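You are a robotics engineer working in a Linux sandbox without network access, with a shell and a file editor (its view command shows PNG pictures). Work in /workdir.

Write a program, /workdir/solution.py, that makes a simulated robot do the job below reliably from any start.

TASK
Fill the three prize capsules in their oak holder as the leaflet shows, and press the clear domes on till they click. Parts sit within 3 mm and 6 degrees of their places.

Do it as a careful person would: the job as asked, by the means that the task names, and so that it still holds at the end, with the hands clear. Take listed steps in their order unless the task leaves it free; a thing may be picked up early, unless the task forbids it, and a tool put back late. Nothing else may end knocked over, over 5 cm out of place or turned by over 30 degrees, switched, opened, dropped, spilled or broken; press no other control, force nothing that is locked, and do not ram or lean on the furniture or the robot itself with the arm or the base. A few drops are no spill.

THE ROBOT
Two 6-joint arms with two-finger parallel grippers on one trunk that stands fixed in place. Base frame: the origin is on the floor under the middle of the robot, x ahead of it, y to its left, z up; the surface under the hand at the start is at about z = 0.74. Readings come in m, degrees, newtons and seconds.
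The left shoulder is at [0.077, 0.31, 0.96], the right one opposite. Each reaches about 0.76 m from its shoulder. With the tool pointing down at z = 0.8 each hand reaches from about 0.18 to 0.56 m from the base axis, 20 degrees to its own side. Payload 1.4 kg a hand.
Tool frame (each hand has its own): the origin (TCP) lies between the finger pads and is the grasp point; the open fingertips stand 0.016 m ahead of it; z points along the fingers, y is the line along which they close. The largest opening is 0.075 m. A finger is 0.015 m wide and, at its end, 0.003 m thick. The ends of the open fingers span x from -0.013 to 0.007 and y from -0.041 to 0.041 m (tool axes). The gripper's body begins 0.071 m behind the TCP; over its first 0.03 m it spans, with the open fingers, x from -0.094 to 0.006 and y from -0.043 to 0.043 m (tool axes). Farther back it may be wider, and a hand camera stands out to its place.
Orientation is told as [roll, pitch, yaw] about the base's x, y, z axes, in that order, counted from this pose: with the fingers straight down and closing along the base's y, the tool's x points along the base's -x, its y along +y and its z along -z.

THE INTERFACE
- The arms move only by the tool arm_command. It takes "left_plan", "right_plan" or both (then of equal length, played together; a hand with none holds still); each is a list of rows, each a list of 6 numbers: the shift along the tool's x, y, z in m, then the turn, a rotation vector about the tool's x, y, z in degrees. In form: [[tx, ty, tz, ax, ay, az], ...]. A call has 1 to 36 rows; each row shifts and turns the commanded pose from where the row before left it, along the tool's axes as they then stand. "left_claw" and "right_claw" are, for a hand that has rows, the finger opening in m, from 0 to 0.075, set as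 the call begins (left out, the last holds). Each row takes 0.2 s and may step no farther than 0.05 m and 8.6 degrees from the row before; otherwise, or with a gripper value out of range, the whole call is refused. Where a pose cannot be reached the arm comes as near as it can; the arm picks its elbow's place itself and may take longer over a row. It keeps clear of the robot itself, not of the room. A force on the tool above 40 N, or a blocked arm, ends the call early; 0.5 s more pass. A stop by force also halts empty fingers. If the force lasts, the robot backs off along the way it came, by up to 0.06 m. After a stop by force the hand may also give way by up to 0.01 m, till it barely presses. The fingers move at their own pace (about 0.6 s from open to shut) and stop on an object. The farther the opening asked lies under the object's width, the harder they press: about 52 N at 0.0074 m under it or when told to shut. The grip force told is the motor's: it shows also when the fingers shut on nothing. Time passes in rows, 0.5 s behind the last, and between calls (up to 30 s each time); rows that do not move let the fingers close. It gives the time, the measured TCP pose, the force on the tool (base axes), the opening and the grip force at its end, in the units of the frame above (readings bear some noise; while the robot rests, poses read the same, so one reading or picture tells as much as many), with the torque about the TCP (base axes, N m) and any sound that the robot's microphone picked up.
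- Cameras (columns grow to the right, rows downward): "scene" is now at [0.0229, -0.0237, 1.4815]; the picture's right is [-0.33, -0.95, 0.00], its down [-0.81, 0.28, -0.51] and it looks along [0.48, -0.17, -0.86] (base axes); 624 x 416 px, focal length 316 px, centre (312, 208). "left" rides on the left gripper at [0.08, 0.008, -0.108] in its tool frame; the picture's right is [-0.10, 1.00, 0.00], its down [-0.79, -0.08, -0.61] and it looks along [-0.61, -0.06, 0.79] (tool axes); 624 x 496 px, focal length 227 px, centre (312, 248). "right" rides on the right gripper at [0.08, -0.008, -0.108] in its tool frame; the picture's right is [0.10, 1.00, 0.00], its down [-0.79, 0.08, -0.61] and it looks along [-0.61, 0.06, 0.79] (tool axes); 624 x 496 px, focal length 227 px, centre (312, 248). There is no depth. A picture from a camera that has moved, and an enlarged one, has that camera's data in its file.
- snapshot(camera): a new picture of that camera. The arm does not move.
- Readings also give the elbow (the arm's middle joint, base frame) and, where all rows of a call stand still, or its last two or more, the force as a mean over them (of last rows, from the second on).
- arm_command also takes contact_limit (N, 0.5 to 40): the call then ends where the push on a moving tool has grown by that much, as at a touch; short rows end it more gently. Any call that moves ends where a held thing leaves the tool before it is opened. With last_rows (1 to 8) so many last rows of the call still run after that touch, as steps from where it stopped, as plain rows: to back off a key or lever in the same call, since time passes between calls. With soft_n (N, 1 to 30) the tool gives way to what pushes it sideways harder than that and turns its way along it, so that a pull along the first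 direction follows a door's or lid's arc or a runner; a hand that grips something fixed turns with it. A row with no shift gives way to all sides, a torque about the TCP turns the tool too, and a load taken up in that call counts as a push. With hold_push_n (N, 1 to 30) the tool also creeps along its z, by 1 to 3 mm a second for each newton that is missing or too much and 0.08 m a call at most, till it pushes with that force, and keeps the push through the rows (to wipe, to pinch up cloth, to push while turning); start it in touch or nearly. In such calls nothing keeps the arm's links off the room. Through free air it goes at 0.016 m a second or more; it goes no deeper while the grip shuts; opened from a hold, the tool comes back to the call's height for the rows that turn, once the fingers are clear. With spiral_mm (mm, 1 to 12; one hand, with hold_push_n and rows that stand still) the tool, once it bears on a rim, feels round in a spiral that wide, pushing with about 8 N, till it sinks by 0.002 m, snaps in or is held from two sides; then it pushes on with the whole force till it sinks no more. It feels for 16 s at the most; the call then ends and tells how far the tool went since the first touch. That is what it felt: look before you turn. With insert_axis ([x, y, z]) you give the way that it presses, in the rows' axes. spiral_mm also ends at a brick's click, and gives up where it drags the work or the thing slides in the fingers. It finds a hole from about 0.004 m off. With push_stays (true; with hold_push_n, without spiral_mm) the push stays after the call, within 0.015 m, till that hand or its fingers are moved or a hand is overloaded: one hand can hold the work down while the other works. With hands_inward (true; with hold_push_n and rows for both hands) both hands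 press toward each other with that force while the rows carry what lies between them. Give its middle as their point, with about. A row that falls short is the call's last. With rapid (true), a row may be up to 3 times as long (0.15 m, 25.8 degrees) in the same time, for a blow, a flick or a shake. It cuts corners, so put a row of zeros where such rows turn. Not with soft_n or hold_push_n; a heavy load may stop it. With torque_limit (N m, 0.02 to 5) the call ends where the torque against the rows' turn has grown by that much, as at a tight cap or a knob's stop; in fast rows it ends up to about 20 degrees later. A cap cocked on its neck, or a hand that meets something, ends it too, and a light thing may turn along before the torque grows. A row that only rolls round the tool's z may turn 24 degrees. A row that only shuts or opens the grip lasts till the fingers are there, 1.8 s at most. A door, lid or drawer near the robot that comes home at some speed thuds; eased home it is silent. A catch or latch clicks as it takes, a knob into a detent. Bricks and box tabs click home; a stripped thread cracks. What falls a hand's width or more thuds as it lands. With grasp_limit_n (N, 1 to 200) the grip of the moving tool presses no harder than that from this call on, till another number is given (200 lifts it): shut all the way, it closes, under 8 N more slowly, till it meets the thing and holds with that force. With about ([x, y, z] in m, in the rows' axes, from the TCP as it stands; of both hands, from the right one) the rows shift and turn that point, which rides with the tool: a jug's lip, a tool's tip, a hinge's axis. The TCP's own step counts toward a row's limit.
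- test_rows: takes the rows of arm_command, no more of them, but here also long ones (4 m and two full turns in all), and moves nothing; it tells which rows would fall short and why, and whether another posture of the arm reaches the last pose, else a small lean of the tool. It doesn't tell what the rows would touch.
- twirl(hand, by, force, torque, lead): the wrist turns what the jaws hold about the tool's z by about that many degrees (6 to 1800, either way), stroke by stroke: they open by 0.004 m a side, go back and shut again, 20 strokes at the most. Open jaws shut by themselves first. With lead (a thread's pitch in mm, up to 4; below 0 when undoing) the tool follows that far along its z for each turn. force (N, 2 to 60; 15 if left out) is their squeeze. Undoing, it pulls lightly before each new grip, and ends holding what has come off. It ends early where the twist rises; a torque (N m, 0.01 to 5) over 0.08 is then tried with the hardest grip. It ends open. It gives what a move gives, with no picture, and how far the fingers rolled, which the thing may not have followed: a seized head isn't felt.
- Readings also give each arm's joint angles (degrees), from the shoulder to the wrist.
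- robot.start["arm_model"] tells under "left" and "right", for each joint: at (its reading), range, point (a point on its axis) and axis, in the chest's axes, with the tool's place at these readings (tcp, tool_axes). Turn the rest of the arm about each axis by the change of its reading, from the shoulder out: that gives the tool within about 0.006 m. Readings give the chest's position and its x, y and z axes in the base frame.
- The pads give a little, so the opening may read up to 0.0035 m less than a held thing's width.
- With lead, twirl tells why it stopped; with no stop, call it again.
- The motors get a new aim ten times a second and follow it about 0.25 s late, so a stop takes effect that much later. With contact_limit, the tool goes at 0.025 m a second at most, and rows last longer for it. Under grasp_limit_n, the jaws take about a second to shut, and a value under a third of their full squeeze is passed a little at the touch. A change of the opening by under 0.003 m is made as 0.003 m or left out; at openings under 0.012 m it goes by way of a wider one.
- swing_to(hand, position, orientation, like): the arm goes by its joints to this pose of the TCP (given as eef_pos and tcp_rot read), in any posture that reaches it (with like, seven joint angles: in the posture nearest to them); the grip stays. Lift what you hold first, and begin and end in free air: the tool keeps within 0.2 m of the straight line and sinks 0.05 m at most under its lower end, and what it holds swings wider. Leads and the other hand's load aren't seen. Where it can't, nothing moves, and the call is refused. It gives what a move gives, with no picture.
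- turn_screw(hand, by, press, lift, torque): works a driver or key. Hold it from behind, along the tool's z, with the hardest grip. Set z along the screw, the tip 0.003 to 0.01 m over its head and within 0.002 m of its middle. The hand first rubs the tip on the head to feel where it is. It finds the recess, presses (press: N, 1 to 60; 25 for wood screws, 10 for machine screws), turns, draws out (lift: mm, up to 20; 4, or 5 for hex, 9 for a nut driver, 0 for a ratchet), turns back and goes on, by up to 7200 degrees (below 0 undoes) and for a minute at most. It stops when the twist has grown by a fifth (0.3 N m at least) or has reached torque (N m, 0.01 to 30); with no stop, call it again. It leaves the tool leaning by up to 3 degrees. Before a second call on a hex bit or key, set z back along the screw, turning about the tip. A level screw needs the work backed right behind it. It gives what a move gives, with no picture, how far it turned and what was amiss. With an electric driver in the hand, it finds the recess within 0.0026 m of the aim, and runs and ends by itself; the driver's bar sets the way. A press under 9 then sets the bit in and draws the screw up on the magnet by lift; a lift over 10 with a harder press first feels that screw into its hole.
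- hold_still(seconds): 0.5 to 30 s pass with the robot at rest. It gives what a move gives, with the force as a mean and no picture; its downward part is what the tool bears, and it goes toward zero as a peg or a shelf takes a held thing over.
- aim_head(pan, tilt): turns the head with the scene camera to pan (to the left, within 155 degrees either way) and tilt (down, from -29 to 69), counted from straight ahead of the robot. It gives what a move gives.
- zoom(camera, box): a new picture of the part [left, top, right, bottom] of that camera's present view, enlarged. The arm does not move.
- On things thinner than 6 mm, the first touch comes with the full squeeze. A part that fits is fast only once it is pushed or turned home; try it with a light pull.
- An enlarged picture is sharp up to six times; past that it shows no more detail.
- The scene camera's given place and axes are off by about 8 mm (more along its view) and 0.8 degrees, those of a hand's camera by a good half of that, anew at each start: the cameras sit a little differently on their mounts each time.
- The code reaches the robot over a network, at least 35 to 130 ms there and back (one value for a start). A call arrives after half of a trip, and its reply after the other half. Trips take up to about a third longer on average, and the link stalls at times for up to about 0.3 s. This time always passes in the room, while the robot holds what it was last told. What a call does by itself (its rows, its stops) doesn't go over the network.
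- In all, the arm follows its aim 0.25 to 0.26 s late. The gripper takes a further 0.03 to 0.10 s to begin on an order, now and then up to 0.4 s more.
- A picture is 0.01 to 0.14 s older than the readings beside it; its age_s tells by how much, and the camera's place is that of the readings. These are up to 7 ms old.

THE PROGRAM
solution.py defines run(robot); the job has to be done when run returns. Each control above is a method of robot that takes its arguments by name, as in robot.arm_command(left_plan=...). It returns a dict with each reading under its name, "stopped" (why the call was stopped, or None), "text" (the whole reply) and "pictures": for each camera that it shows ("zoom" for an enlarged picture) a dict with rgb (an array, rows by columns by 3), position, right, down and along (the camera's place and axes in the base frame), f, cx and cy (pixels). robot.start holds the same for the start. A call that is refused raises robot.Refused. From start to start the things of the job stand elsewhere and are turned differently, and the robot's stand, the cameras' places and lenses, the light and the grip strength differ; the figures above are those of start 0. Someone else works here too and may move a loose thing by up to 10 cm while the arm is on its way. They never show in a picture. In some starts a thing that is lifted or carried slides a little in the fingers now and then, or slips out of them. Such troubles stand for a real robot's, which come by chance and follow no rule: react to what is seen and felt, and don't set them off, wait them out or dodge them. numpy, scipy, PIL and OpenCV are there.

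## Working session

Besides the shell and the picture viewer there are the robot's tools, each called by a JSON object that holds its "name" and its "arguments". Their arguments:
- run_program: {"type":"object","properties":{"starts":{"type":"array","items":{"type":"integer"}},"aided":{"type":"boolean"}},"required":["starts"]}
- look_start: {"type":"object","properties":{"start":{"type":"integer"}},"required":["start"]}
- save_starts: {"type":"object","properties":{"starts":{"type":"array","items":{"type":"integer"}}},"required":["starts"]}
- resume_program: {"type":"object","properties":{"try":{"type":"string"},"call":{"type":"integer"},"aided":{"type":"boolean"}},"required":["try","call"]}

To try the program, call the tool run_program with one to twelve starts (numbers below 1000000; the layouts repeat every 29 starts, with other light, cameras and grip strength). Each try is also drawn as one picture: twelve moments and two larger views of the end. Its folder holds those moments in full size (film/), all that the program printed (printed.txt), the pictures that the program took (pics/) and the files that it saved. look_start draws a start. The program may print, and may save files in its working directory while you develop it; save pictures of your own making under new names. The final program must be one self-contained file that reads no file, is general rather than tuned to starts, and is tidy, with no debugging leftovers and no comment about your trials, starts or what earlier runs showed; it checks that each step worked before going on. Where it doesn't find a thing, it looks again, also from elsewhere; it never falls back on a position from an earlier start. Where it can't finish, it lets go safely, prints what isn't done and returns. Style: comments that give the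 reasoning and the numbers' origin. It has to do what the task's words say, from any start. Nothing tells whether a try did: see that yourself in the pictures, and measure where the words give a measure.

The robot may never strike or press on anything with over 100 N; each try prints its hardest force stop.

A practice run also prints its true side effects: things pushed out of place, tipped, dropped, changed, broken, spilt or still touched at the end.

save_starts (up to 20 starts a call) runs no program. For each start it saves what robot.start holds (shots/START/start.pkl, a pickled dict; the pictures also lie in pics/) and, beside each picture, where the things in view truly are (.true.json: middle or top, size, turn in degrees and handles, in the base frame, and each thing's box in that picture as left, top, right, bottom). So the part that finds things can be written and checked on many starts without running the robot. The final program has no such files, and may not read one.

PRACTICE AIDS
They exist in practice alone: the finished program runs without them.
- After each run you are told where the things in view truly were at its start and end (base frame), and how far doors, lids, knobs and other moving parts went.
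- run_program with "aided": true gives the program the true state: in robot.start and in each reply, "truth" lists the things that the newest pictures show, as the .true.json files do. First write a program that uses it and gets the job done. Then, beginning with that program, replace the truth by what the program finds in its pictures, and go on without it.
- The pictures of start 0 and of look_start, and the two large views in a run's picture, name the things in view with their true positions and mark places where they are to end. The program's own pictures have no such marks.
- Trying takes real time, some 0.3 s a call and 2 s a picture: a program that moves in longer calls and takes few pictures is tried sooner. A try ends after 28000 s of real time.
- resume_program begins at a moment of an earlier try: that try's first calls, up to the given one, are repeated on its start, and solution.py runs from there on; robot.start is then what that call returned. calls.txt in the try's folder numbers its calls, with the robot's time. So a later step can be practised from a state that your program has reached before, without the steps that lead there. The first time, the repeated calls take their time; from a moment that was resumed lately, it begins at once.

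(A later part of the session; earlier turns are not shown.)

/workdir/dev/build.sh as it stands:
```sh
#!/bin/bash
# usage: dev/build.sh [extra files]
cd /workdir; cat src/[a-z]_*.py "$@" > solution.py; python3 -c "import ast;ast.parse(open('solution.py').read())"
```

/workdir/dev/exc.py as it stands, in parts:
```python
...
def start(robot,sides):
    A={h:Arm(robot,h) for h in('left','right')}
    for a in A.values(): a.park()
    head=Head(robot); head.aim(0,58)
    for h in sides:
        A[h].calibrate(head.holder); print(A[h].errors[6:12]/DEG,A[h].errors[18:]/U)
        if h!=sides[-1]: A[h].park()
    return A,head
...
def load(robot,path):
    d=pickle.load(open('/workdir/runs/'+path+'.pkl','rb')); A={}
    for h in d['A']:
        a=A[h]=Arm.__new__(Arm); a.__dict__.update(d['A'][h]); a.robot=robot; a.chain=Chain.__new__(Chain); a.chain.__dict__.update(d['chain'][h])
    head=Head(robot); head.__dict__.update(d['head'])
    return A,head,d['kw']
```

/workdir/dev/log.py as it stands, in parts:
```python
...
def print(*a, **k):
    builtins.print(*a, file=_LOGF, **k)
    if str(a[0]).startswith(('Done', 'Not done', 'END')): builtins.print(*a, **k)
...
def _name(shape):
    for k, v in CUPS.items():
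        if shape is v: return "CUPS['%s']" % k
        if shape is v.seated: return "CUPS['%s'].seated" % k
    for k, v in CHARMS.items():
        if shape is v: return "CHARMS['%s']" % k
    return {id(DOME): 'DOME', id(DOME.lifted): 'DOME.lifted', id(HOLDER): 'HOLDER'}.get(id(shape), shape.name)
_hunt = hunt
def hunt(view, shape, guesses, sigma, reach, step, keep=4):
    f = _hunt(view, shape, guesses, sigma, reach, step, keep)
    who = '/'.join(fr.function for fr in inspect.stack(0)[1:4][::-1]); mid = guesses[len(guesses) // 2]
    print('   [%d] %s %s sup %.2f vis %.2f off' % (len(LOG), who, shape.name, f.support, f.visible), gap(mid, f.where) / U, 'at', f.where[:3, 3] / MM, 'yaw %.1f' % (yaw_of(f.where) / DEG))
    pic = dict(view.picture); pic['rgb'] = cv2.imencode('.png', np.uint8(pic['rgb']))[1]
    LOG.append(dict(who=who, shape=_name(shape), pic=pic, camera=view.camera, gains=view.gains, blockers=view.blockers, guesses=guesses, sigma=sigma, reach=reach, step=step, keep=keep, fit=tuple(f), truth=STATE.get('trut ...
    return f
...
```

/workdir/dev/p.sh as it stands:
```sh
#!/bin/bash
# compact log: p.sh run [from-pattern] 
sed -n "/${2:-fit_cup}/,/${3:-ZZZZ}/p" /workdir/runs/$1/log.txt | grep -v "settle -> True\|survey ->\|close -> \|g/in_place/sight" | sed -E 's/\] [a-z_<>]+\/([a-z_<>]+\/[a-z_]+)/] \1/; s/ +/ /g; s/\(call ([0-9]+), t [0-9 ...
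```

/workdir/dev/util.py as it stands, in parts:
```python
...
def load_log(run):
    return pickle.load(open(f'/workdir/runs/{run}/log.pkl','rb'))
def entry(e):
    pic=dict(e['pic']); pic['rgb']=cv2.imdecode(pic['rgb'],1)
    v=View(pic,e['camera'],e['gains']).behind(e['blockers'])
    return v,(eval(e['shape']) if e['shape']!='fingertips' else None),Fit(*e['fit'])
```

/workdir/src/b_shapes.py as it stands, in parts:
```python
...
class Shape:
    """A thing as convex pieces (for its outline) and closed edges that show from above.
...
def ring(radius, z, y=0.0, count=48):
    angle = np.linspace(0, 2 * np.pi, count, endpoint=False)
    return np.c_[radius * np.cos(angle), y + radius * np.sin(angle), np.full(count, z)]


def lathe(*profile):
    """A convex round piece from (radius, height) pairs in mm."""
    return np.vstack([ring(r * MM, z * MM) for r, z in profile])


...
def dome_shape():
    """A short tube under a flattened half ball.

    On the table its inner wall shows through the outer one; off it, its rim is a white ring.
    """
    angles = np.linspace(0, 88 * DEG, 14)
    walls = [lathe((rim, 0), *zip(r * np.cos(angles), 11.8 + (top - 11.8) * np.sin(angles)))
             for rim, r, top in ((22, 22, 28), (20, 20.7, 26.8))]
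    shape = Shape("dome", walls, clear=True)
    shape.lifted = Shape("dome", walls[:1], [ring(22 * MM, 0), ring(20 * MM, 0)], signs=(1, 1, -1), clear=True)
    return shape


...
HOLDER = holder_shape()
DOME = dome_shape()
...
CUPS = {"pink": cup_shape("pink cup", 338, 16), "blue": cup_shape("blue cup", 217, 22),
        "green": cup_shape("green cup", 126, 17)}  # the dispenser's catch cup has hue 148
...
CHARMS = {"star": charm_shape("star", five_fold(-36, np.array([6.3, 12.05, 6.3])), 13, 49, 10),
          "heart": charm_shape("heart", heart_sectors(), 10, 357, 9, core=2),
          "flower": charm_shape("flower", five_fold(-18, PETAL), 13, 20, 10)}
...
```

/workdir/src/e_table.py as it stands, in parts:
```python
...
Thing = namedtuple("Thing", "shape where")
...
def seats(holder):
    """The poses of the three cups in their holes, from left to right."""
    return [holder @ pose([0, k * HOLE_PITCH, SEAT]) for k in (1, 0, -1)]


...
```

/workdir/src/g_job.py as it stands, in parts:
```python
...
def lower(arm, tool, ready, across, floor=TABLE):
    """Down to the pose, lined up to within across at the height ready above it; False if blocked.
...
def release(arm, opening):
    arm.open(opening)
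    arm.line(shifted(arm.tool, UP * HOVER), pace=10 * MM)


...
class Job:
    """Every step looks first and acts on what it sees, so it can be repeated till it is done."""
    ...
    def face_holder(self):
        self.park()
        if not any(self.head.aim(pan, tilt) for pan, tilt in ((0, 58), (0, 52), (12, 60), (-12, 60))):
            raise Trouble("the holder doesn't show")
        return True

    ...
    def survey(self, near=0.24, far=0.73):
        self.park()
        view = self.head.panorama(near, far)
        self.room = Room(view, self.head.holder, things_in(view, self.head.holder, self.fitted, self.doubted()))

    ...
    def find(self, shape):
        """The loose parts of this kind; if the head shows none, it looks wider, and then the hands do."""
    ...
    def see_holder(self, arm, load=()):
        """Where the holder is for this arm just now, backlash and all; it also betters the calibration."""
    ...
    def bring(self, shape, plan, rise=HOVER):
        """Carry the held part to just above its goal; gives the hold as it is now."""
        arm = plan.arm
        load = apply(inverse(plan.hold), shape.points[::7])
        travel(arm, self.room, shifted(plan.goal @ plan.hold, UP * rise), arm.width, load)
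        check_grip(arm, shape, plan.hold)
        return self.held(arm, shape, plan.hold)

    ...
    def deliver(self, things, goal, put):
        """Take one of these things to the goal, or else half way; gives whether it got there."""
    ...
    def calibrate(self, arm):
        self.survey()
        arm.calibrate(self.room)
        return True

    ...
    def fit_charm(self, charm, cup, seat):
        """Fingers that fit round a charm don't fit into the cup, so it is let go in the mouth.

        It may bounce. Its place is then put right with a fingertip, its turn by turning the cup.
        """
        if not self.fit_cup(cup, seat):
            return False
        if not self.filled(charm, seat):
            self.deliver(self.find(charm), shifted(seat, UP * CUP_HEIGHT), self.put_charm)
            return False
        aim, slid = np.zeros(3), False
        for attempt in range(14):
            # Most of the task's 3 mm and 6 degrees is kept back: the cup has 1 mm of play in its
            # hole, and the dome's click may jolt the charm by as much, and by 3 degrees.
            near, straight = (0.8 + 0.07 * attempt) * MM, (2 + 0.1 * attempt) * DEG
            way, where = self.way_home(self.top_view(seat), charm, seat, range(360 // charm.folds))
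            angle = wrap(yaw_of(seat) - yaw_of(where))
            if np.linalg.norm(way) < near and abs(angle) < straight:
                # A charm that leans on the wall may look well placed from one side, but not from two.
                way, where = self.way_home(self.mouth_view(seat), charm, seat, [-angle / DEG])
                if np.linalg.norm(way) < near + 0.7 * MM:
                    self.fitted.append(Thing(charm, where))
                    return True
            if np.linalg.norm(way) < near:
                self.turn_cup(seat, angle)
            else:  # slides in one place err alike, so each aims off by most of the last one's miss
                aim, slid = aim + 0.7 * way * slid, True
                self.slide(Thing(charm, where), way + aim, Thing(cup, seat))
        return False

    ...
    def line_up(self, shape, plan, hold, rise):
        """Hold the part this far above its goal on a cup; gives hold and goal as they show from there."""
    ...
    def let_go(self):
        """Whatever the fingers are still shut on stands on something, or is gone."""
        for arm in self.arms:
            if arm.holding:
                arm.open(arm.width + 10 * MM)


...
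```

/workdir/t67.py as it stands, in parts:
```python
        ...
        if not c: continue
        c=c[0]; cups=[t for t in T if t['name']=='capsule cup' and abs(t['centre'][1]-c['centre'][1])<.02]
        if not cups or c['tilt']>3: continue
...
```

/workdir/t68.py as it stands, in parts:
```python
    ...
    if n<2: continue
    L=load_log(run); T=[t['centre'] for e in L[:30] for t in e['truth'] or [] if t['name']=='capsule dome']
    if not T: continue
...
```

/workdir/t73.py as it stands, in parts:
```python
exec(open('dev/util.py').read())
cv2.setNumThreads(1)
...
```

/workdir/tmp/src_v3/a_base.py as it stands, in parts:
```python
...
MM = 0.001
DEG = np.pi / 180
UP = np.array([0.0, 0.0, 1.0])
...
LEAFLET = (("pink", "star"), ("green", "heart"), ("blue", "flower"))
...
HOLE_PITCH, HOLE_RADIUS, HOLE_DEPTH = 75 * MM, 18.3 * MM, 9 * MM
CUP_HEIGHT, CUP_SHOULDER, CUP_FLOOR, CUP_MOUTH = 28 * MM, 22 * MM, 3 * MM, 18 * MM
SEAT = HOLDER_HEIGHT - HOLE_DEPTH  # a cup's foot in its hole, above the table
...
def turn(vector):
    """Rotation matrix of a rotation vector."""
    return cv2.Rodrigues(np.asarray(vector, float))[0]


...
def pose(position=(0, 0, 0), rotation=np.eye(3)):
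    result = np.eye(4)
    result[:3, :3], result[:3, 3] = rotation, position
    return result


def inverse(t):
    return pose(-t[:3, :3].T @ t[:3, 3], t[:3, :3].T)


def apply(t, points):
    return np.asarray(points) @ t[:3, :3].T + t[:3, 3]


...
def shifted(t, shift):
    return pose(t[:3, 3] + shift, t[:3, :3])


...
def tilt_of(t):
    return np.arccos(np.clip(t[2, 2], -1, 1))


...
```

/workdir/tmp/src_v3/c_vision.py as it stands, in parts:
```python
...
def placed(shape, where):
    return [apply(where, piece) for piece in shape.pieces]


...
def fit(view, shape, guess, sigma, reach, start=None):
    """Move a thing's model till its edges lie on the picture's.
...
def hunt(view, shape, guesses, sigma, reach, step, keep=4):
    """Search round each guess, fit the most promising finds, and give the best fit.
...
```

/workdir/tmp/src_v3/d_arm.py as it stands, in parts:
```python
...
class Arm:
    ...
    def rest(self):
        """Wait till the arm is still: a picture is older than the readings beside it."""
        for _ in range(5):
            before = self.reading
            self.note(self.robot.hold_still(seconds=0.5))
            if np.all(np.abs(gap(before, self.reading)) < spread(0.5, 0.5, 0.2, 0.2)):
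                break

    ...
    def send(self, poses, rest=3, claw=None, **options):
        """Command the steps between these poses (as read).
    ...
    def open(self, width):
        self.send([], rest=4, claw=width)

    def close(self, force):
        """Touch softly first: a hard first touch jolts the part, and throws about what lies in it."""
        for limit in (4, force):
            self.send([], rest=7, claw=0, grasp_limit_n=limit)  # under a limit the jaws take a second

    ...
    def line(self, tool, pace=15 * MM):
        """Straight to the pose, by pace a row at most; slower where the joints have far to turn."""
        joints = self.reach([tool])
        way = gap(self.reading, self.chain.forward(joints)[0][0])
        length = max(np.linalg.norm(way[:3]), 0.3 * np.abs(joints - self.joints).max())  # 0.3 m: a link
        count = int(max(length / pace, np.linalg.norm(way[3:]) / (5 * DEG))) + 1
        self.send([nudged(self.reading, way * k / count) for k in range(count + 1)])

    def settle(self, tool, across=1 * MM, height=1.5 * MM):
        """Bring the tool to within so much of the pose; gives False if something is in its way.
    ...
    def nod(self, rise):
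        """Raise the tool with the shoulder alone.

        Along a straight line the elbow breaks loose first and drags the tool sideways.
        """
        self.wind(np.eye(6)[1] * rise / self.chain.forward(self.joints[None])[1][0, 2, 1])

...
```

```bash
cd /workdir && cat > t77.py <<'E'
exec(open('dev/util.py').read())
A=[]
for run in sys.argv[1:]:
    try: L=load_log(run)
    except Exception: continue
    for i,e in enumerate(L):
        if e['who'].endswith('see_cup/sight') and L[i-1]['shape']=='DOME.lifted':
            ins=[x for x in L[i-3:i] if x['shape']=='DOME.lifted' and x['call']==e['call']]
            c=ins[0]
            for x in ins[1:]:
                if x['fit'][1]>c['fit'][1]+.06: c=x
            w=e['camera']@inverse(c['camera'])@c['fit'][0]; cup=e['fit'][0]
            est=apply(w,[0,0,.014])-apply(cup,[0,0,.014])
            T=e['truth']; d=[t for t in T if t['name']=='capsule dome' and t['centre'][2]>.792]
            cs=[t for t in T if t['name']=='capsule cup']
            if not d or not cs: continue
            d=d[0]; cu=min(cs,key=lambda t:abs(t['centre'][1]-d['centre'][1]))
            true=np.subtract(d['centre'],cu['centre'])
            ch=lambda T:[np.array(t['centre'][:2]) for t in T if 'charm' in t['name'] and abs(t['centre'][1]-cu['centre'][1])<.01 and t['centre'][2]>.755]
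            b,a=ch(T),ch(L[i+1]['truth']); sh=(a[0]-b[0])/MM if a and b else None
            fwd=cup[:3,3]-e['camera'][:3,3]; R=turn(UP*np.arctan2(fwd[1],fwd[0]))
            err=(est-true)/MM@R; A.append(err)
            print(run,i,'sup %.2f'%c['fit'][1],'err fwd,side,z',err.round(1),'tilt',d['tilt'],'est %.1f'%(tilt_of(w)/DEG),'shift',sh)
print(np.mean(A,0),np.std(A,0))
E
python3 t77.py $(ls runs | grep -E "^04[234]") | sed -E 's/ +/ /g; s/err fwd,side,z//'
```

```text
042_start11 121 sup 0.81  [ 0.2 -0.2 0.2] tilt 1 est 0.4 shift [1. 0.]
042_start11 131 sup 0.84  [-1.6 0.2 1.2] tilt 0 est 0.2 shift [0. 0.]
042_start11 141 sup 0.64  [-0.7 0.2 0.4] tilt 1 est 0.2 shift [0. 0.]
042_start12 136 sup 0.79  [-0.5 0.1 -0.2] tilt 1 est 0.7 shift [0. 0.]
042_start12 146 sup 0.83  [-0.4 -0.6 0.9] tilt 1 est 0.7 shift [0. 1.]
042_start12 156 sup 0.85  [-1.6 -0.1 -0.2] tilt 1 est 0.4 shift [0. 0.]
042_start13 120 sup 0.82  [-0.8 -0.5 0.4] tilt 1 est 0.2 shift [0. 0.]
042_start13 130 sup 0.82  [-1. 0.1 0.6] tilt 0 est 0.3 shift [0. 0.]
042_start13 140 sup 0.82  [-0.8 -0.2 0.5] tilt 1 est 0.2 shift [0. 0.]
042_start14 124 sup 0.77  [-1. -0.5 0.2] tilt 1 est 0.2 shift [ 1. -1.]
042_start14 134 sup 0.74  [ 0.2 -0.2 0.1] tilt 0 est 0.5 shift [0. 0.]
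042_start14 144 sup 0.71  [ 0.2 0.2 -0.1] tilt 1 est 0.2 shift [0. 0.]
042_start7 131 sup 0.80  [-1. 0.2 -0. ] tilt 1 est 0.3 shift [-1. 0.]
042_start7 141 sup 0.85  [-0.8 0.5 0.2] tilt 1 est 0.4 shift [0. 0.]
042_start7 151 sup 0.84  [-0.6 0.6 0.3] tilt 1 est 0.3 shift [0. 0.]
043_start15 118 sup 0.75  [-1. -0.7 0.5] tilt 1 est 0.7 shift [0. 0.]
043_start15 128 sup 0.79  [-0.9 0.8 0.5] tilt 2 est 0.5 shift [0. 0.]
043_start15 138 sup 0.81  [-0.6 0.3 0.4] tilt 1 est 0.2 shift [1. 0.]
043_start16 132 sup 0.81  [-0.5 -0.2 -0. ] tilt 1 est 0.2 shift [0. 0.]
043_start16 142 sup 0.82  [-1.3 0.3 -0.1] tilt 1 est 0.2 shift [0. 1.]
043_start16 152 sup 0.53  [-0.4 0.3 0.3] tilt 0 est 0.5 shift [0. 0.]
043_start18 140 sup 0.70  [ 0.3 -0. 0.3] tilt 1 est 0.7 shift [0. 0.]
043_start18 150 sup 0.80  [-1.1 -0.3 -0.1] tilt 0 est 0.1 shift [0. 0.]
043_start18 160 sup 0.69  [0.4 0.3 0.4] tilt 1 est 0.1 shift [0. 0.]
043_start20 117 sup 0.76  [-0.9 -0.8 0.6] tilt 1 est 0.2 shift [ 0. -1.]
043_start20 127 sup 0.65  [-0.6 -0.2 0.2] tilt 1 est 0.5 shift [ 0. -1.]
043_start20 137 sup 0.85  [-0.8 0.1 -0.2] tilt 1 est 0.0 shift [0. 0.]
043_start21 176 sup 0.61  [-0.6 -0.4 -0.4] tilt 2 est 0.2 shift [ 1. -1.]
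043_start21 186 sup 0.62  [-0.5 0.5 0.1] tilt 1 est 0.4 shift [-1. 0.]
043_start21 196 sup 0.61  [-0.5 0.4 -0.2] tilt 0 est 0.5 shift [0. 0.]
043_start6 142 sup 0.76  [-0. 0.8 0.6] tilt 1 est 0.7 shift [0. 0.]
043_start6 152 sup 0.85  [-1. 0.5 0.5] tilt 1 est 0.3 shift [0. 0.]
043_start6 162 sup 0.77  [-1.1 -0.5 -0. ] tilt 1 est 0.3 shift [0. 0.]
044_start22 122 sup 0.84  [0.1 0. 0.1] tilt 1 est 0.4 shift [0. 0.]
044_start22 132 sup 0.81  [-0.4 0.2 0.3] tilt 1 est 0.1 shift [0. 1.]
044_start22 142 sup 0.82  [-0.7 0.4 0.1] tilt 1 est 0.2 shift [0. 0.]
044_start24 168 sup 0.86  [-0.5 -0.4 -0.4] tilt 3 est 2.6 shift [1. 2.]
044_start24 178 sup 0.71  [-0.7 -0.3 0.1] tilt 1 est 0.4 shift [0. 1.]
044_start24 188 sup 0.80  [-0.9 0.6 -0.1] tilt 1 est 0.1 shift [0. 0.]
044_start25 128 sup 0.79  [-0.8 0.3 0.2] tilt 1 est 0.3 shift [0. 0.]
044_start25 138 sup 0.80  [-0.4 -0.2 -0.3] tilt 1 est 1.2 shift [0. 0.]
044_start25 148 sup 0.79  [-0.5 -0.4 0.5] tilt 1 est 0.2 shift [0. 0.]
044_start26 156 sup 0.82  [-0.3 -0.3 -0. ] tilt 0 est 0.3 shift [0. 0.]
044_start26 166 sup 0.80  [-0.4 0.7 0.4] tilt 0 est 0.2 shift [0. 0.]
044_start26 176 sup 0.83  [-1.3 -0.4 0.2] tilt 0 est 0.3 shift [0. 0.]
044_start27 200 sup 0.81  [-1.1 0.4 -0.1] tilt 1 est 0.1 shift [0. 0.]
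044_start27 210 sup 0.83  [-0.4 -0.3 0.7] tilt 0 est 0.3 shift [0. 0.]
044_start27 220 sup 0.79  [-0.4 0.4 0.5] tilt 1 est 0.3 shift [1. 0.]
044_start28 241 sup 0.57  [ 0.2 -0.1 -0.5] tilt 1 est 0.5 shift [0. 1.]
044_start28 251 sup 0.84  [-1.4 -0.2 0.6] tilt 1 est 0.2 shift [-1. 0.]
044_start28 261 sup 0.80  [-0.8 -0. -0. ] tilt 1 est 0.3 shift [0. 1.]
[-0.63 0.03 0.2 ] [0.47 0.4 0.34]
```

```bash
cd /workdir && export OMP_NUM_THREADS=1 OPENBLAS_NUM_THREADS=1; cat > t78.py <<'E'
exec(open('dev/util.py').read())
cv2.setNumThreads(1)
def lifted(dr,dz=0,di=None):
    angles = np.linspace(0, 88 * DEG, 14); r=22+dr
    return Shape("dome",[lathe((r,0),*zip(r*np.cos(angles),11.8+(28+dz-11.8)*np.sin(angles)))],[ring(r*MM,0),ring((20+(dr if di is None else di))*MM,0)],signs=(1,1,-1),clear=True)
V={'0':lifted(0),'.1':lifted(.1,.1),'.15':lifted(.15,.15),'.1,di0':lifted(.1,.1,0),'.1,dz.3':lifted(.1,.3)}
R={k:[] for k in V}; C=[]
for run in sys.argv[1:]:
    try: L=load_log(run)
    except Exception: continue
    for i,e in enumerate(L):
        if e['who'].endswith('see_cup/sight') and L[i-1]['shape']=='DOME.lifted':
            ins=[x for x in L[i-3:i] if x['shape']=='DOME.lifted' and x['call']==e['call']]; c=ins[0]
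            cup=e['fit'][0]; T=e['truth']; d=[t for t in T if t['name']=='capsule dome' and t['centre'][2]>.792]
            cs=[t for t in T if t['name']=='capsule cup']
            if not d or not cs: continue
            d=d[0]; cu=min(cs,key=lambda t:abs(t['centre'][1]-d['centre'][1])); true=np.subtract(d['centre'],cu['centre'])
            fwd=cup[:3,3]-e['camera'][:3,3]; Q=turn(UP*np.arctan2(fwd[1],fwd[0])); v,_,f=entry(c)
            for k,s in V.items():
                g=fit(v,s,pose(f.where[:3,3],c['guesses'][0][:3,:3]),c['sigma'],1*MM,f.where)
                w=e['camera']@inverse(c['camera'])@g.where
                R[k].append([*((apply(w,[0,0,.014])-apply(cup,[0,0,.014])-true)/MM@Q),g.support])
for k in V: print(k,np.mean(R[k],0),np.std(R[k],0))
E
python3 t78.py $(ls runs | grep -E "^04[234]") | sed -E 's/ +/ /g'; sed -n '684,686p' runs/044_start24/calls.txt | cut -c1-200
```

```text
0 [-0.61 0.03 0.18 0.77] [0.47 0.4 0.34 0.08]
.1 [-0.14 0.03 -0.15 0.78] [0.47 0.4 0.34 0.08]
.15 [ 0.09 0.03 -0.32 0.78] [0.47 0.4 0.35 0.08]
.1,di0 [-0.14 0.03 -0.15 0.7 ] [0.51 0.4 0.35 0.07]
.1,dz.3 [ 0.14 0.02 -0.41 0.75] [0.51 0.4 0.37 0.08]
684 1147.2 s zoom
685 1147.5 s zoom
686 1147.5 s zoom
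```

```bash
cd /workdir && export OMP_NUM_THREADS=1 OPENBLAS_NUM_THREADS=1; python3 - <<'E'
def sub(f,a,b):
    s=open(f).read(); assert s.count(a)==1,(f,a,s.count(a)); open(f,'w').write(s.replace(a,b))
sub('src/b_shapes.py','''    On the table its inner wall shows through the outer one; off it, its rim is a white ring.
''','''    On the table its inner wall shows through the outer one. Off it, its rim is a white ring,
    and white edges show some 0.1 mm wider than they are.
''')
sub('src/b_shapes.py','''    shape.lifted = Shape("dome", walls[:1], [ring(22 * MM, 0), ring(20 * MM, 0)], signs=(1, 1, -1), clear=True)''',
'''    shape.lifted = Shape("dome", [walls[0] * 22.1 / 22], [ring(22.1 * MM, 0), ring(20.1 * MM, 0)],
                         signs=(1, 1, -1), clear=True)''')
sub('src/g_job.py','''            else:  # slides in one place err alike, so each aims off by most of the last one's miss
                aim, slid = aim + 0.7 * way * slid, True''','''            else:  # part of a slide's miss comes again, so the next aims off by a third of it
                aim, slid = aim + way / 3 * slid, True''')
E
cat > t65.py <<'E'
exec(open('dev/util.py').read())
cv2.setNumThreads(1)
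A=[]
for run in sys.argv[1:]:
    try: L=load_log(run)
    except Exception: continue
    cups=[t['centre'] for t in L[-1]['truth'] if t['name']=='capsule cup' and t['centre'][2]==.765]
    if len(cups)<3: continue
    hx,hy=np.round(np.mean(cups,0)[:2],2)
    for i,e in enumerate(L):
        if e['who'].endswith('put_cup/sight'):
            c=[x for x in L[max(i-3,0):i] if x['who'].endswith('put_cup/in_hand') and x['call']==e['call']][0]
            cupw=e['camera']@inverse(c['camera'])@c['fit'][0]
            v,_,f=entry(e); H=hunt(v,HOLDER,e['guesses'],e['sigma'],e['reach'],e['step']).where
            mid=apply(cupw,[0,0,.005])
            S=[apply(H,[0,k*HOLE_PITCH,SEAT+.005]) for k in (1,0,-1)]; k=np.argmin([np.linalg.norm((s-mid)[:2]) for s in S])
            T=[t for t in e['truth'] if t['name']=='capsule cup' and t['centre'][2]>0.772]
            if not T: continue
            true=np.array(T[0]['centre'])-[hx,hy+(1-k)*.075,.765]
            fwd=mid-e['camera'][:3,3]; Q=turn(UP*np.arctan2(fwd[1],fwd[0]))
            A.append([*(mid-S[k]-true)/MM@Q,k])
A=np.array(A)
for k in range(3): print(k,(A[:,3]==k).sum(),A[A[:,3]==k].mean(0),A[A[:,3]==k].std(0))
print(np.sort(A[:,0]))
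E
python3 t65.py $(ls runs | grep -E "^04[234]")
cat > dev/ex14.py <<'E'

def run(robot):
    np.set_printoptions(linewidth=200, suppress=True, precision=1)
    robot.start['pictures'] = {s: robot.snapshot(camera=s)['pictures'][s] for s in ('left', 'right')}
    job = Job(robot); job.face_holder(); job.survey()
    S = seats(job.head.holder); job.fitted = [Thing(CUPS[c], s) for (c, _), s in zip(LEAFLET, S)]
    job.fitted += [Thing(CHARMS[c], s) for (_, c), s in zip(LEAFLET, S)]
    for arm in job.arms: job.calibrate(arm)
    out = []
    for seat, name in zip(S, ('star', 'heart', 'flower')):
        goal = shifted(seat, UP * CUP_SHOULDER)
        def at(arm):
            arm.rest(); T = robot.zoom(camera=arm.side, box=[162, 60, 462, 298])['truth']
            c = [t for t in T if name in t['name']][0]; u = min((t for t in T if t['name'] == 'capsule cup'), key=lambda t: abs(t['centre'][1] - c['centre'][1]))
            d = min((t for t in T if t['name'] == 'capsule dome'), key=lambda t: np.linalg.norm(np.subtract(t['centre'], c['centre'])))
            return np.array([*np.array(c['centre'][:2]) / MM, c['yaw'], *np.array(u['centre'][:2]) / MM, d['centre'][2] / MM])
        def put(dome, plan):
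            arm = plan.arm; hold = job.bring(dome, plan)
            job.see_holder(arm, placed(dome, arm.tool @ inverse(hold)))
            for k in range(N):
                s = k % len(SET); height, soft = SET[s]
                hold, g = job.line_up(dome, plan, hold, 14 * MM)
                a = at(arm); tool = shifted(g @ hold, UP * height * MM)
                arm.line(tool, pace=4 * MM); ok = arm.settle(tool, 0.4 * MM, 1.2 * MM)
                if soft: arm.send([], rest=5, claw=0, grasp_limit_n=soft)
                arm.open(plan.opening - 4 * MM); b = at(arm)
                out.append((name, s, ok, a, b))
                if k == N - 1: break
                lower(arm, g @ plan.hold, 3 * MM, 1 * MM); arm.settle(g @ plan.hold, 0.5 * MM, 2 * MM); arm.close(25); hold = plan.hold
                arm.nod(8 * MM)
            release(arm, plan.opening)
        try:
            for _ in range(3):
                if job.deliver(job.find(DOME), goal, put): break
        except Exception as e: print('EXC', repr(e)); job.let_go()
        job.fitted.append(Thing(DOME, goal))
    import pickle; pickle.dump(out, open('drop.pkl', 'wb')); print(len(out))
N = 32; SET = [(8.5, 0), (8.5, 2), (6, 0), (6, 2)]
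E
dev/build.sh dev/ex14.py
```

```text
0 18 [-0.09  0.28  0.14  0.  ] [0.44 0.41 0.49 0.  ]
1 21 [ 0.13 -0.03  0.1   1.  ] [0.83 0.32 0.66 0.  ]
2 25 [-0.32  0.32  0.56  2.  ] [0.8  0.33 0.77 0.  ]
[-1.84 -1.57 -1.54 -1.47 -1.43 -1.31 -1.23 -1.16 -1.15 -1.15 -0.82 -0.8  -0.78 -0.77 -0.67 -0.65 -0.58 -0.56 -0.53 -0.47 -0.4  -0.39 -0.32 -0.28 -0.24 -0.23 -0.21 -0.19 -0.17 -0.17 -0.15 -0.11 -0.02
  0.02  0.04  0.08  0.16  0.17  0.24  0.25  0.27  0.29  0.4   0.44  0.44  0.47  0.48  0.49  0.53  0.53  0.53  0.58  0.59  0.61  0.66  0.66  0.7   0.75  0.77  0.83  0.87  0.88  0.95  1.73]
```

{"name": "resume_program", "arguments": {"try": "044_start24", "call": 684, "aided": true}}

```text
start 24: the program crashed; ended at 1221 s after 50 calls; force stops 0; side effects: none; picture: runs/045_start24/film.png
truly, at the start (base frame, m): capsule cup middle [0.505, 0.352, 0.754], turned 139.0 degrees; puffy star charm middle [0.607, 0.18, 0.746], turned -168.0 degrees; capsule cup middle [0.387, 0.04, 0.754], turned 42.0 degrees; puffy heart charm middle [0.527, 0.033, 0.746], turned -132.0 degrees; capsule cup middle [0.316, 0.143, 0.754], turned -69.0 degrees; puffy flower charm middle [0.602, 0.223, 0.746], turned -179.0 degrees; capsule dome middle [0.421, -0.193, 0.754], turned -164.0 degrees; capsule dome middle [0.315, 0.008, 0.754], turned 176.0 degrees; capsule dome middle [0.501, -0.207, 0.754], turned -29.0 degrees; gumball bead middle [0.425, 0.545, 0.764], turned -90.0 degrees; gumball bead middle [0.425, 0.595, 0.764], turned -90.0 degrees; bead rest middle [0.425, 0.595, 0.747], turned -90.0 degrees; dispenser tube middle [0.505, 0.495, 0.781], turned -90.0 degrees; gumball bead middle [0.425, 0.645, 0.764], turned -90.0 degrees; puffy butterfly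 charm middle [0.551, 0.09, 0.746], turned -78.0 degrees; dispenser lid middle [0.505, 0.57, 0.746], turned -90.0 degrees
truly, at the end (base frame, m): capsule cup middle [0.461, 0.195, 0.765], turned 151.0 degrees; puffy star charm middle [0.462, 0.195, 0.76], turned -90.0 degrees; capsule cup middle [0.461, 0.119, 0.765], turned 61.0 degrees; puffy heart charm middle [0.461, 0.12, 0.76], turned -91.0 degrees; capsule cup middle [0.459, 0.045, 0.765], turned -48.0 degrees; puffy flower charm middle [0.46, 0.046, 0.76], turned -92.0 degrees; capsule dome middle [0.421, -0.193, 0.754], turned -164.0 degrees; capsule dome middle [0.315, 0.008, 0.754], turned 176.0 degrees; capsule dome middle [0.501, -0.207, 0.754], turned -29.0 degrees; puffy butterfly charm middle [0.551, 0.09, 0.746], turned -78.0 degrees; dispenser tube middle [0.505, 0.495, 0.781], turned -90.0 degrees; gumball bead middle [0.425, 0.545, 0.764], turned -90.0 degrees; capsule leaflet middle [0.75, 0.18, 0.873], turned -91.0 degrees; gumball bead middle [0.425, 0.595, 0.764], turned -90.0 degrees; dispenser lid middle [0.505, 0.57, 0.746], turned -90.0 degrees; bead rest middle [0.425, 0.595, 0.747], turned -90.0 degrees
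Traceback (most recent call last):
  File "solution.py", line 1932, in run
    for arm in job.arms: job.calibrate(arm)
                         ~~~~~~~~~~~~~^^^^^
  File "solution.py", line 1681, in calibrate
    arm.calibrate(self.room)
    ~~~~~~~~~~~~~^^^^^^^^^^^
  File "solution.py", line 996, in calibrate
    raise Trouble("the %s hand's camera doesn't make out the holder or its fingers" % self.side)
<run_path>.Trouble: the left hand's camera doesn't make out the holder or its fingers
```

```bash
cd /workdir && sed -i 's/^    for arm in job.arms: job.calibrate(arm)/    HOLDER.creases = HOLDER.creases[:1]\n    for arm in job.arms: job.calibrate(arm)/; s/    job = Job(robot); job.face_holder/    HOLDER.creases = HOLDER.creases[:1]\n    job = Job(robot); job.face_holder/' dev/ex14.py && dev/build.sh dev/ex14.py
```

```text
(no output)
```

{"name": "resume_program", "arguments": {"try": "044_start24", "call": 684, "aided": true}}

```text
start 24: the program ran to its end; ended at 1792 s after 428 calls; force stops 0; side effects: capsule dome is still touched; picture: runs/046_start24/film.png
truly, at the start (base frame, m): capsule cup middle [0.505, 0.352, 0.754], turned 139.0 degrees; puffy star charm middle [0.607, 0.18, 0.746], turned -168.0 degrees; capsule cup middle [0.387, 0.04, 0.754], turned 42.0 degrees; puffy heart charm middle [0.527, 0.033, 0.746], turned -132.0 degrees; capsule cup middle [0.316, 0.143, 0.754], turned -69.0 degrees; puffy flower charm middle [0.602, 0.223, 0.746], turned -179.0 degrees; capsule dome middle [0.421, -0.193, 0.754], turned -164.0 degrees; capsule dome middle [0.315, 0.008, 0.754], turned 176.0 degrees; capsule dome middle [0.501, -0.207, 0.754], turned -29.0 degrees; gumball bead middle [0.425, 0.545, 0.764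], turned -90.0 degrees; gumball bead middle [0.425, 0.595, 0.764], turned -90.0 degrees; bead rest middle [0.425, 0.595, 0.747], turned -90.0 degrees; dispenser tube middle [0.505, 0.495, 0.781], turned -90.0 degrees; gumball bead middle [0.425, 0.645, 0.764], turned -90.0 degrees; puffy butterfly charm middle [0.551, 0.09, 0.746], turned -78.0 degrees; dispenser lid middle [0.505, 0.57, 0.746], turned -90.0 degrees
truly, at the end (base frame, m): capsule cup middle [0.279, -0.111, 0.754], turned 103.0 degrees; puffy star charm middle [0.28, -0.11, 0.749], turned -138.0 degrees; capsule cup middle [0.461, 0.119, 0.765], turned 61.0 degrees; capsule cup middle [0.459, 0.045, 0.765], turned -48.0 degrees; capsule dome middle [0.421, -0.193, 0.754], turned -164.0 degrees; capsule dome middle [0.279, -0.111, 0.777], turned 165.0 degrees; capsule dome middle [0.501, -0.207, 0.754], turned -29.0 degrees; puffy butterfly charm middle [0.551, 0.09, 0.746], turned -78.0 degrees
EXC Trouble("the pink cup doesn't show in its hole")
EXC Trouble("the dome isn't where the head saw it")
EXC Trouble("the dome isn't where the head saw it")
14
```

```bash
cd /workdir && cat > t79.py <<'E'
import pickle,sys,numpy as np
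np.set_printoptions(linewidth=200,suppress=True,precision=2)
O=[o for r in sys.argv[2:] for o in pickle.load(open(f'runs/{r}/drop.pkl','rb'))]
if sys.argv[1]=='v':
    for o in O: print(*o[:3],o[3],o[4]-o[3],o[4][5])
for s in sorted({o[1] for o in O}):
    D=np.array([o[4]-o[3] for o in O if o[1]==s]); rel=D[:,:2]-D[:,3:5]
    print(s,len(D),'ok',sum(o[2] for o in O if o[1]==s),'seated',sum(o[4][5]<788.5 for o in O if o[1]==s),'charm |d| %.2f rms %.2f max %.1f'%(abs(D[:,:2]).mean(),np.sqrt((D[:,:2]**2).mean()),np.linalg.norm(D[:,:2],axis=1).max()),'cup |d| %.2f'%abs(D[:,3:5]).mean(),'rel |d| %.2f rms %.2f'%(abs(rel).mean(),np.sqrt((rel**2).mean())),'yaw %.2f'%abs(D[:,2]).mean())
E
python3 t79.py v 046_start24
```

```text
star 0 True [462. 195. -90. 461. 195. 801.] [ -1.   0.   0.   0.   0. -13.] 788.0
star 1 True [462. 195. -90. 461. 196. 804.] [  0.   0.   0.   0.   0. -16.] 788.0
star 2 True [462. 194. -90. 461. 194. 803.] [  0.   0.   0.   0.   1. -15.] 788.0
star 3 True [462. 194. -90. 461. 195. 801.] [ -1.   0.   0.  -1.   0. -13.] 788.0
star 0 True [461. 195. -91. 460. 196. 802.] [  0.   0.   1.   1.   0. -14.] 788.0
star 1 True [461. 194. -90. 461. 195. 802.] [  0.   1.   0.   0.   0. -14.] 788.0
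star 2 True [461. 194. -91. 461. 194. 802.] [  0.   0.   0.   0.   0. -14.] 788.0
star 3 True [461. 194. -91. 461. 194. 802.] [  0.  -1.   0.   0.   0. -14.] 788.0
star 0 True [462. 194. -91. 461. 195. 803.] [  0.  -1.   1.   0.   0. -15.] 788.0
star 1 True [461. 194. -90. 461. 196. 800.] [  0.   0.   0.   0.   0. -12.] 788.0
star 2 True [461. 193. -90. 461. 195. 805.] [  0.   1.  -2.   0.   0. -17.] 788.0
star 3 True [461. 193. -92. 461. 194. 800.] [  0.   0.   0.  -1.   1. -12.] 788.0
star 0 True [461. 193. -91. 461. 194. 802.] [  0.   0.   0.   0.   0. -14.] 788.0
star 1 True [461. 193. -91. 461. 194. 801.] [  0.   0.   0.   0.   0. -13.] 788.0
0 4 ok 4 seated 4 charm |d| 0.25 rms 0.50 max 1.0 cup |d| 0.12 rel |d| 0.38 rms 0.61 yaw 0.50
1 4 ok 4 seated 4 charm |d| 0.12 rms 0.35 max 1.0 cup |d| 0.00 rel |d| 0.12 rms 0.35 yaw 0.00
2 3 ok 3 seated 3 charm |d| 0.17 rms 0.41 max 1.0 cup |d| 0.17 rel |d| 0.33 rms 0.58 yaw 0.67
3 3 ok 3 seated 3 charm |d| 0.33 rms 0.58 max 1.0 cup |d| 0.50 rel |d| 0.50 rms 0.71 yaw 0.00
```

```bash
cd /workdir && python3 - <<'E'
s=open('dev/ex14.py').read()
s=s.replace("arm.close(25); hold = plan.hold\n                arm.nod(8 * MM)","arm.close(5); hold = plan.hold\n                arm.nod(10 * MM); arm.line(shifted(g @ hold, UP * 18 * MM), pace=5 * MM); arm.send([], rest=5, claw=0, grasp_limit_n=25)")
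s=s.replace("SET = [(8.5, 0), (8.5, 2), (6, 0), (6, 2)]","SET = [(8.5, 0), (6.5, 2)]").replace('N = 32','N = 36')
open('dev/ex14.py','w').write(s)
E
dev/build.sh dev/ex14.py
```

```text
(no output)
```

{"name": "resume_program", "arguments": {"try": "044_start24", "call": 684, "aided": true}}

```text
start 24: the program ran to its end; ended at 4201 s after 2122 calls; force stops 0; side effects: none; picture: runs/047_start24/film.png
truly, at the start (base frame, m): capsule cup middle [0.505, 0.352, 0.754], turned 139.0 degrees; puffy star charm middle [0.607, 0.18, 0.746], turned -168.0 degrees; capsule cup middle [0.387, 0.04, 0.754], turned 42.0 degrees; puffy heart charm middle [0.527, 0.033, 0.746], turned -132.0 degrees; capsule cup middle [0.316, 0.143, 0.754], turned -69.0 degrees; puffy flower charm middle [0.602, 0.223, 0.746], turned -179.0 degrees; capsule dome middle [0.421, -0.193, 0.754], turned -164.0 degrees; capsule dome middle [0.315, 0.008, 0.754], turned 176.0 degrees; capsule dome middle [0.501, -0.207, 0.754], turned -29.0 degrees; gumball bead middle [0.425, 0.545, 0.764], turned -90.0 degrees; gumball bead middle [0.425, 0.595, 0.764], turned -90.0 degrees; bead rest middle [0.425, 0.595, 0.747], turned -90.0 degrees; dispenser tube middle [0.505, 0.495, 0.781], turned -90.0 degrees; gumball bead middle [0.425, 0.645, 0.764], turned -90.0 degrees; puffy butterfly charm middle [0.551, 0.09, 0.746], turned -78.0 degrees; dispenser lid middle [0.505, 0.57, 0.746], turned -90.0 degrees
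truly, at the end (base frame, m): capsule cup middle [0.461, 0.194, 0.765], turned 150.0 degrees; capsule cup middle [0.46, 0.119, 0.765], turned 60.0 degrees; capsule cup middle [0.318, 0.028, 0.754], turned -39.0 degrees; puffy flower charm middle [0.316, 0.03, 0.749], turned -82.0 degrees; capsule dome middle [0.318, 0.028, 0.777], turned -135.0 degrees; capsule dome middle [0.461, 0.194, 0.788], turned -149.0 degrees; capsule dome middle [0.459, 0.119, 0.788], turned -1.0 degrees; puffy butterfly charm middle [0.551, 0.09, 0.746], turned -78.0 degrees; gumball bead middle [0.425, 0.545, 0.764], turned -90.0 degrees; gumball bead middle [0.425, 0.595, 0.764], turned -90.0 degrees; bead rest middle [0.425, 0.595, 0.747], turned -90.0 degrees; gumball bead middle [0.425, 0.645, 0.764], turned -90.0 degrees; dispenser tube middle [0.505, 0.495, 0.781], turned -90.0 degrees; dispenser lid middle [0.505, 0.57, 0.746], turned -90.0 degrees; catch cup middle [0.505, 0.645, 0.749], turned -90.0 degrees
EXC Trouble("the dome isn't in the hand as it should be")
75
```

```bash
cd /workdir; python3 t79.py s 047_start24; python3 t79.py v 047_start24 | awk '{print}' | grep -E " -?[2-9]\. .*\] 7|False" | head -30
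```

```text
0 38 ok 38 seated 38 charm |d| 0.09 rms 0.30 max 1.4 cup |d| 0.04 rel |d| 0.13 rms 0.40 yaw 0.21
1 37 ok 37 seated 37 charm |d| 0.24 rms 0.49 max 1.4 cup |d| 0.31 rel |d| 0.26 rms 0.53 yaw 0.22
heart 1 True [460. 120. -92. 460. 120. 804.] [  0.   0.   1.   0.  -2. -16.] 788.0
flower 0 True [460.  46. -92. 459.  45. 802.] [ -1.   0.  -2.   1.  -1. -14.] 788.0
```

```bash
cd /workdir && for f in runs/0[234]*/log.txt; do n=$(grep -c "!! .*held thing left" $f); [ $n -gt 0 ] && { echo $f; grep -E "^carry|!! .*held thing left|^Trying" $f | grep -B1 -A2 "!! .*held" | cut -c1-130; }; done 2>/dev/null | head -60; grep -h "^Trying" runs/03[6-9]*/log.txt runs/04*/log.txt | sort | uniq -c; ls runs/0{3,4}*/log.txt | wc -l
```

```text
runs/030_start23/log.txt
carry green cup at [369.9 255.8 740. ] put_cup left cost 0.8 lean 20 goal [487.6  75.6] yaw -20  (call 83, t 156, cpu 43)
   !! call 99 arm_command stopped in row 6 (left hand): the held thing left the tool; the commanded pose is now the measured one [
Trying again: the left arm was stopped: stopped in row 6 (left hand): the held thing left the tool; the commanded pose is now the 
carry green cup at [317.9 -32.5 740. ] put_cup left cost 0.7 lean 20 goal [487.6  75.6] yaw 25  (call 119, t 223, cpu 52)
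runs/044_start24/log.txt
carry green cup at [395.7  50.9 740. ] put_cup left cost 1.0 lean 20 goal [468.9 131.4] yaw 4  (call 87, t 157, cpu 28)
   !! call 98 arm_command stopped in row 10 (left hand): the held thing left the tool; the commanded pose is now the measured one 
Trying again: the left arm was stopped: stopped in row 10 (left hand): the held thing left the tool; the commanded pose is now the
carry blue cup at [324.3 154.6 740. ] put_cup right cost 1.1 lean 24 goal [468.4  56.4] yaw -19  (call 105, t 195, cpu 31)
      2 Trying again: Matrix is not positive definite
      2 Trying again: the blue cup doesn't go into its hole
      2 Trying again: the dome isn't where the head saw it
      1 Trying again: the green cup doesn't go into its hole
      1 Trying again: the green cup doesn't show in its hole
      1 Trying again: the green cup isn't where the head saw it
      1 Trying again: the left arm was stopped: stopped in row 10 (left hand): the held thing left the tool; the commanded pose is now the measured one
     12 Trying again: the left hand's camera doesn't make out the holder or its fingers
      1 Trying again: the pink cup isn't where the head saw it
27
```

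```bash
cd /workdir && dev/p.sh 044_start24 "fit_cup green" "fit_cup blue" | head -20; dev/p.sh 030_start23 "fit_cup green" "fit_cup blue" | head -20; sed -n '95,100p' runs/044_start24/calls.txt; grep -h "isn't where the head" -B3 runs/03[6-9]*/log.txt runs/04*/log.txt | grep -E "^carry|Trying" | cut -c1-120
```

```text
achieve == fit_cup green cup #84
 in_place -> False TRUTH [0.461, 0.194, 0.765] yaw 209 tilt 0 cup TRUTH [0.461, 0.194, 0.765] yaw 209 tilt 0
carry green cup at [395.7 50.9 740. ] put_cup left cost 1.0 lean 20 goal [468.9 131.4] yaw 4 #87
 [24] hover/sight green cup sup 0.90 vis 1.00 off [-0.7 -1.2 0.1 -0. 0.3 -0. ] at [395. 49.7 740.1] yaw -0.0
 !! call 98 arm_command stopped in row 10 (left hand): the held thing left the tool; the commanded pose is now the measured one ['stopped in row 10 (l
Trying again: the left arm was stopped: stopped in row 10 (left hand): the held thing left the tool; the commanded pose is now the measured one
 in_place -> True TRUTH [0.46, 0.121, 0.765] yaw 156 tilt 0 cup TRUTH [0.46, 0.121, 0.765] yaw 156 tilt 0
achieve == fit_cup blue cup #102
achieve == fit_cup green cup #80
 in_place -> False TRUTH [0.51, 0.144, 0.765] yaw 10 tilt 0 cup TRUTH [0.51, 0.144, 0.765] yaw 10 tilt 0
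carry green cup at [369.9 255.8 740. ] put_cup left cost 0.8 lean 20 goal [487.6 75.6] yaw -20 #83
 [24] hover/sight green cup sup 0.87 vis 1.00 off [-0.5 -0.7 -0.3 0.4 0.3 0. ] at [369.5 255. 739.7] yaw 0.0
 [25] held/in_hand green cup sup 0.90 vis 0.91 off [ 1.1 0.1 1.2 0.1 0.1 -0. ] at [1.1 0.1 1.2] yaw 8.1
 [26] put_cup/see_holder holder sup 0.96 vis 0.73 off [-0.3 -1.6 -0.1 -0.2 -0. -0.2] at [487.3 74. 739.9] yaw 0.8
 [27] put_cup/in_hand green cup sup 0.90 vis 0.91 off [ 0. -0. -0.1 -0. 0.1 -0. ] at [ 0. -0. -0.1] yaw 8.1
 [28] put_cup/sight holder sup 0.74 vis 0.34 off [ 0.6 -2.2 -1.3 -0.1 -0.4 -0.1] at [488.2 73.5 738.7] yaw 1.0
 !! call 99 arm_command stopped in row 6 (left hand): the held thing left the tool; the commanded pose is now the measured one ['stopped in row 6 (lef
 settle -> False n 3 miss [-2.5 3.5 -9.5 0.6 0.5 -0. ] F [-2.4, 2.2, 10.2]
Trying again: the left arm was stopped: stopped in row 6 (left hand): the held thing left the tool; the commanded pose is now the measured one
 in_place -> False TRUTH [0.51, 0.144, 0.765] yaw 10 tilt 0 cup TRUTH [0.51, 0.144, 0.765] yaw 10 tilt 0
carry green cup at [317.9 -32.5 740. ] put_cup left cost 0.7 lean 20 goal [487.6 75.6] yaw 25 #119
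 [30] hover/sight green cup sup 0.90 vis 1.00 off [ 0. -1.9 -0.2 0.3 0.5 -0. ] at [317.9 -34.4 739.8] yaw -0.0
 [31] held/in_hand green cup sup 0.87 vis 0.91 off [ 2.1 -0.1 1.6 -0.2 -0.5 0. ] at [ 2.1 -0.1 1.6] yaw 52.2
 [32] put_cup/see_holder holder sup 0.96 vis 0.72 off [ 1.1 1.1 -0.1 -0.2 0. 0.1] at [488.7 76.7 739.9] yaw 1.1
 [33] put_cup/in_hand green cup sup 0.88 vis 0.91 off [ 0.2 0. -0.1 0. 0. 0. ] at [ 0.2 0. -0.1] yaw 52.2
 [34] put_cup/sight holder sup 0.81 vis 0.39 off [ 1.8 -0.1 -1.4 -0.2 -0.5 0. ] at [489.4 75.6 738.6] yaw 1.1
 in_place -> True TRUTH [0.511, 0.07, 0.765] yaw -65 tilt 0 cup TRUTH [0.511, 0.07, 0.765] yaw -65 tilt 0
achieve == fit_cup blue cup #142
95 178.6 s arm_command
96 180.6 s arm_command
97 182.6 s arm_command
98 185.1 s arm_command
99 186.7 s hold_still
100 188.4 s arm_command
carry pink cup at [519.6 280.9 740. ] put_cup left cost 0.9 lean 20 goal [486.2 150.7] yaw -17  (call 55, t 104, cpu 39)
Trying again: the pink cup isn't where the head saw it
carry green cup at [369.7 165.4 740. ] put_cup right cost 1.7 lean 28 goal [511.7 -39.5] yaw -26  (call 87, t 170, cpu 4
Trying again: the green cup isn't where the head saw it
carry dome at [494. 463. 740.] put_dome left cost 1.0 lean 20 goal [462.6 209.3] yaw -83  (call 416, t 736, cpu 103)
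Trying again: the dome isn't where the head saw it
carry dome at [494. 463. 740.] put_dome left cost 1.0 lean 20 goal [462.6 209.3] yaw -83  (call 426, t 755, cpu 107)
Trying again: the dome isn't where the head saw it
```

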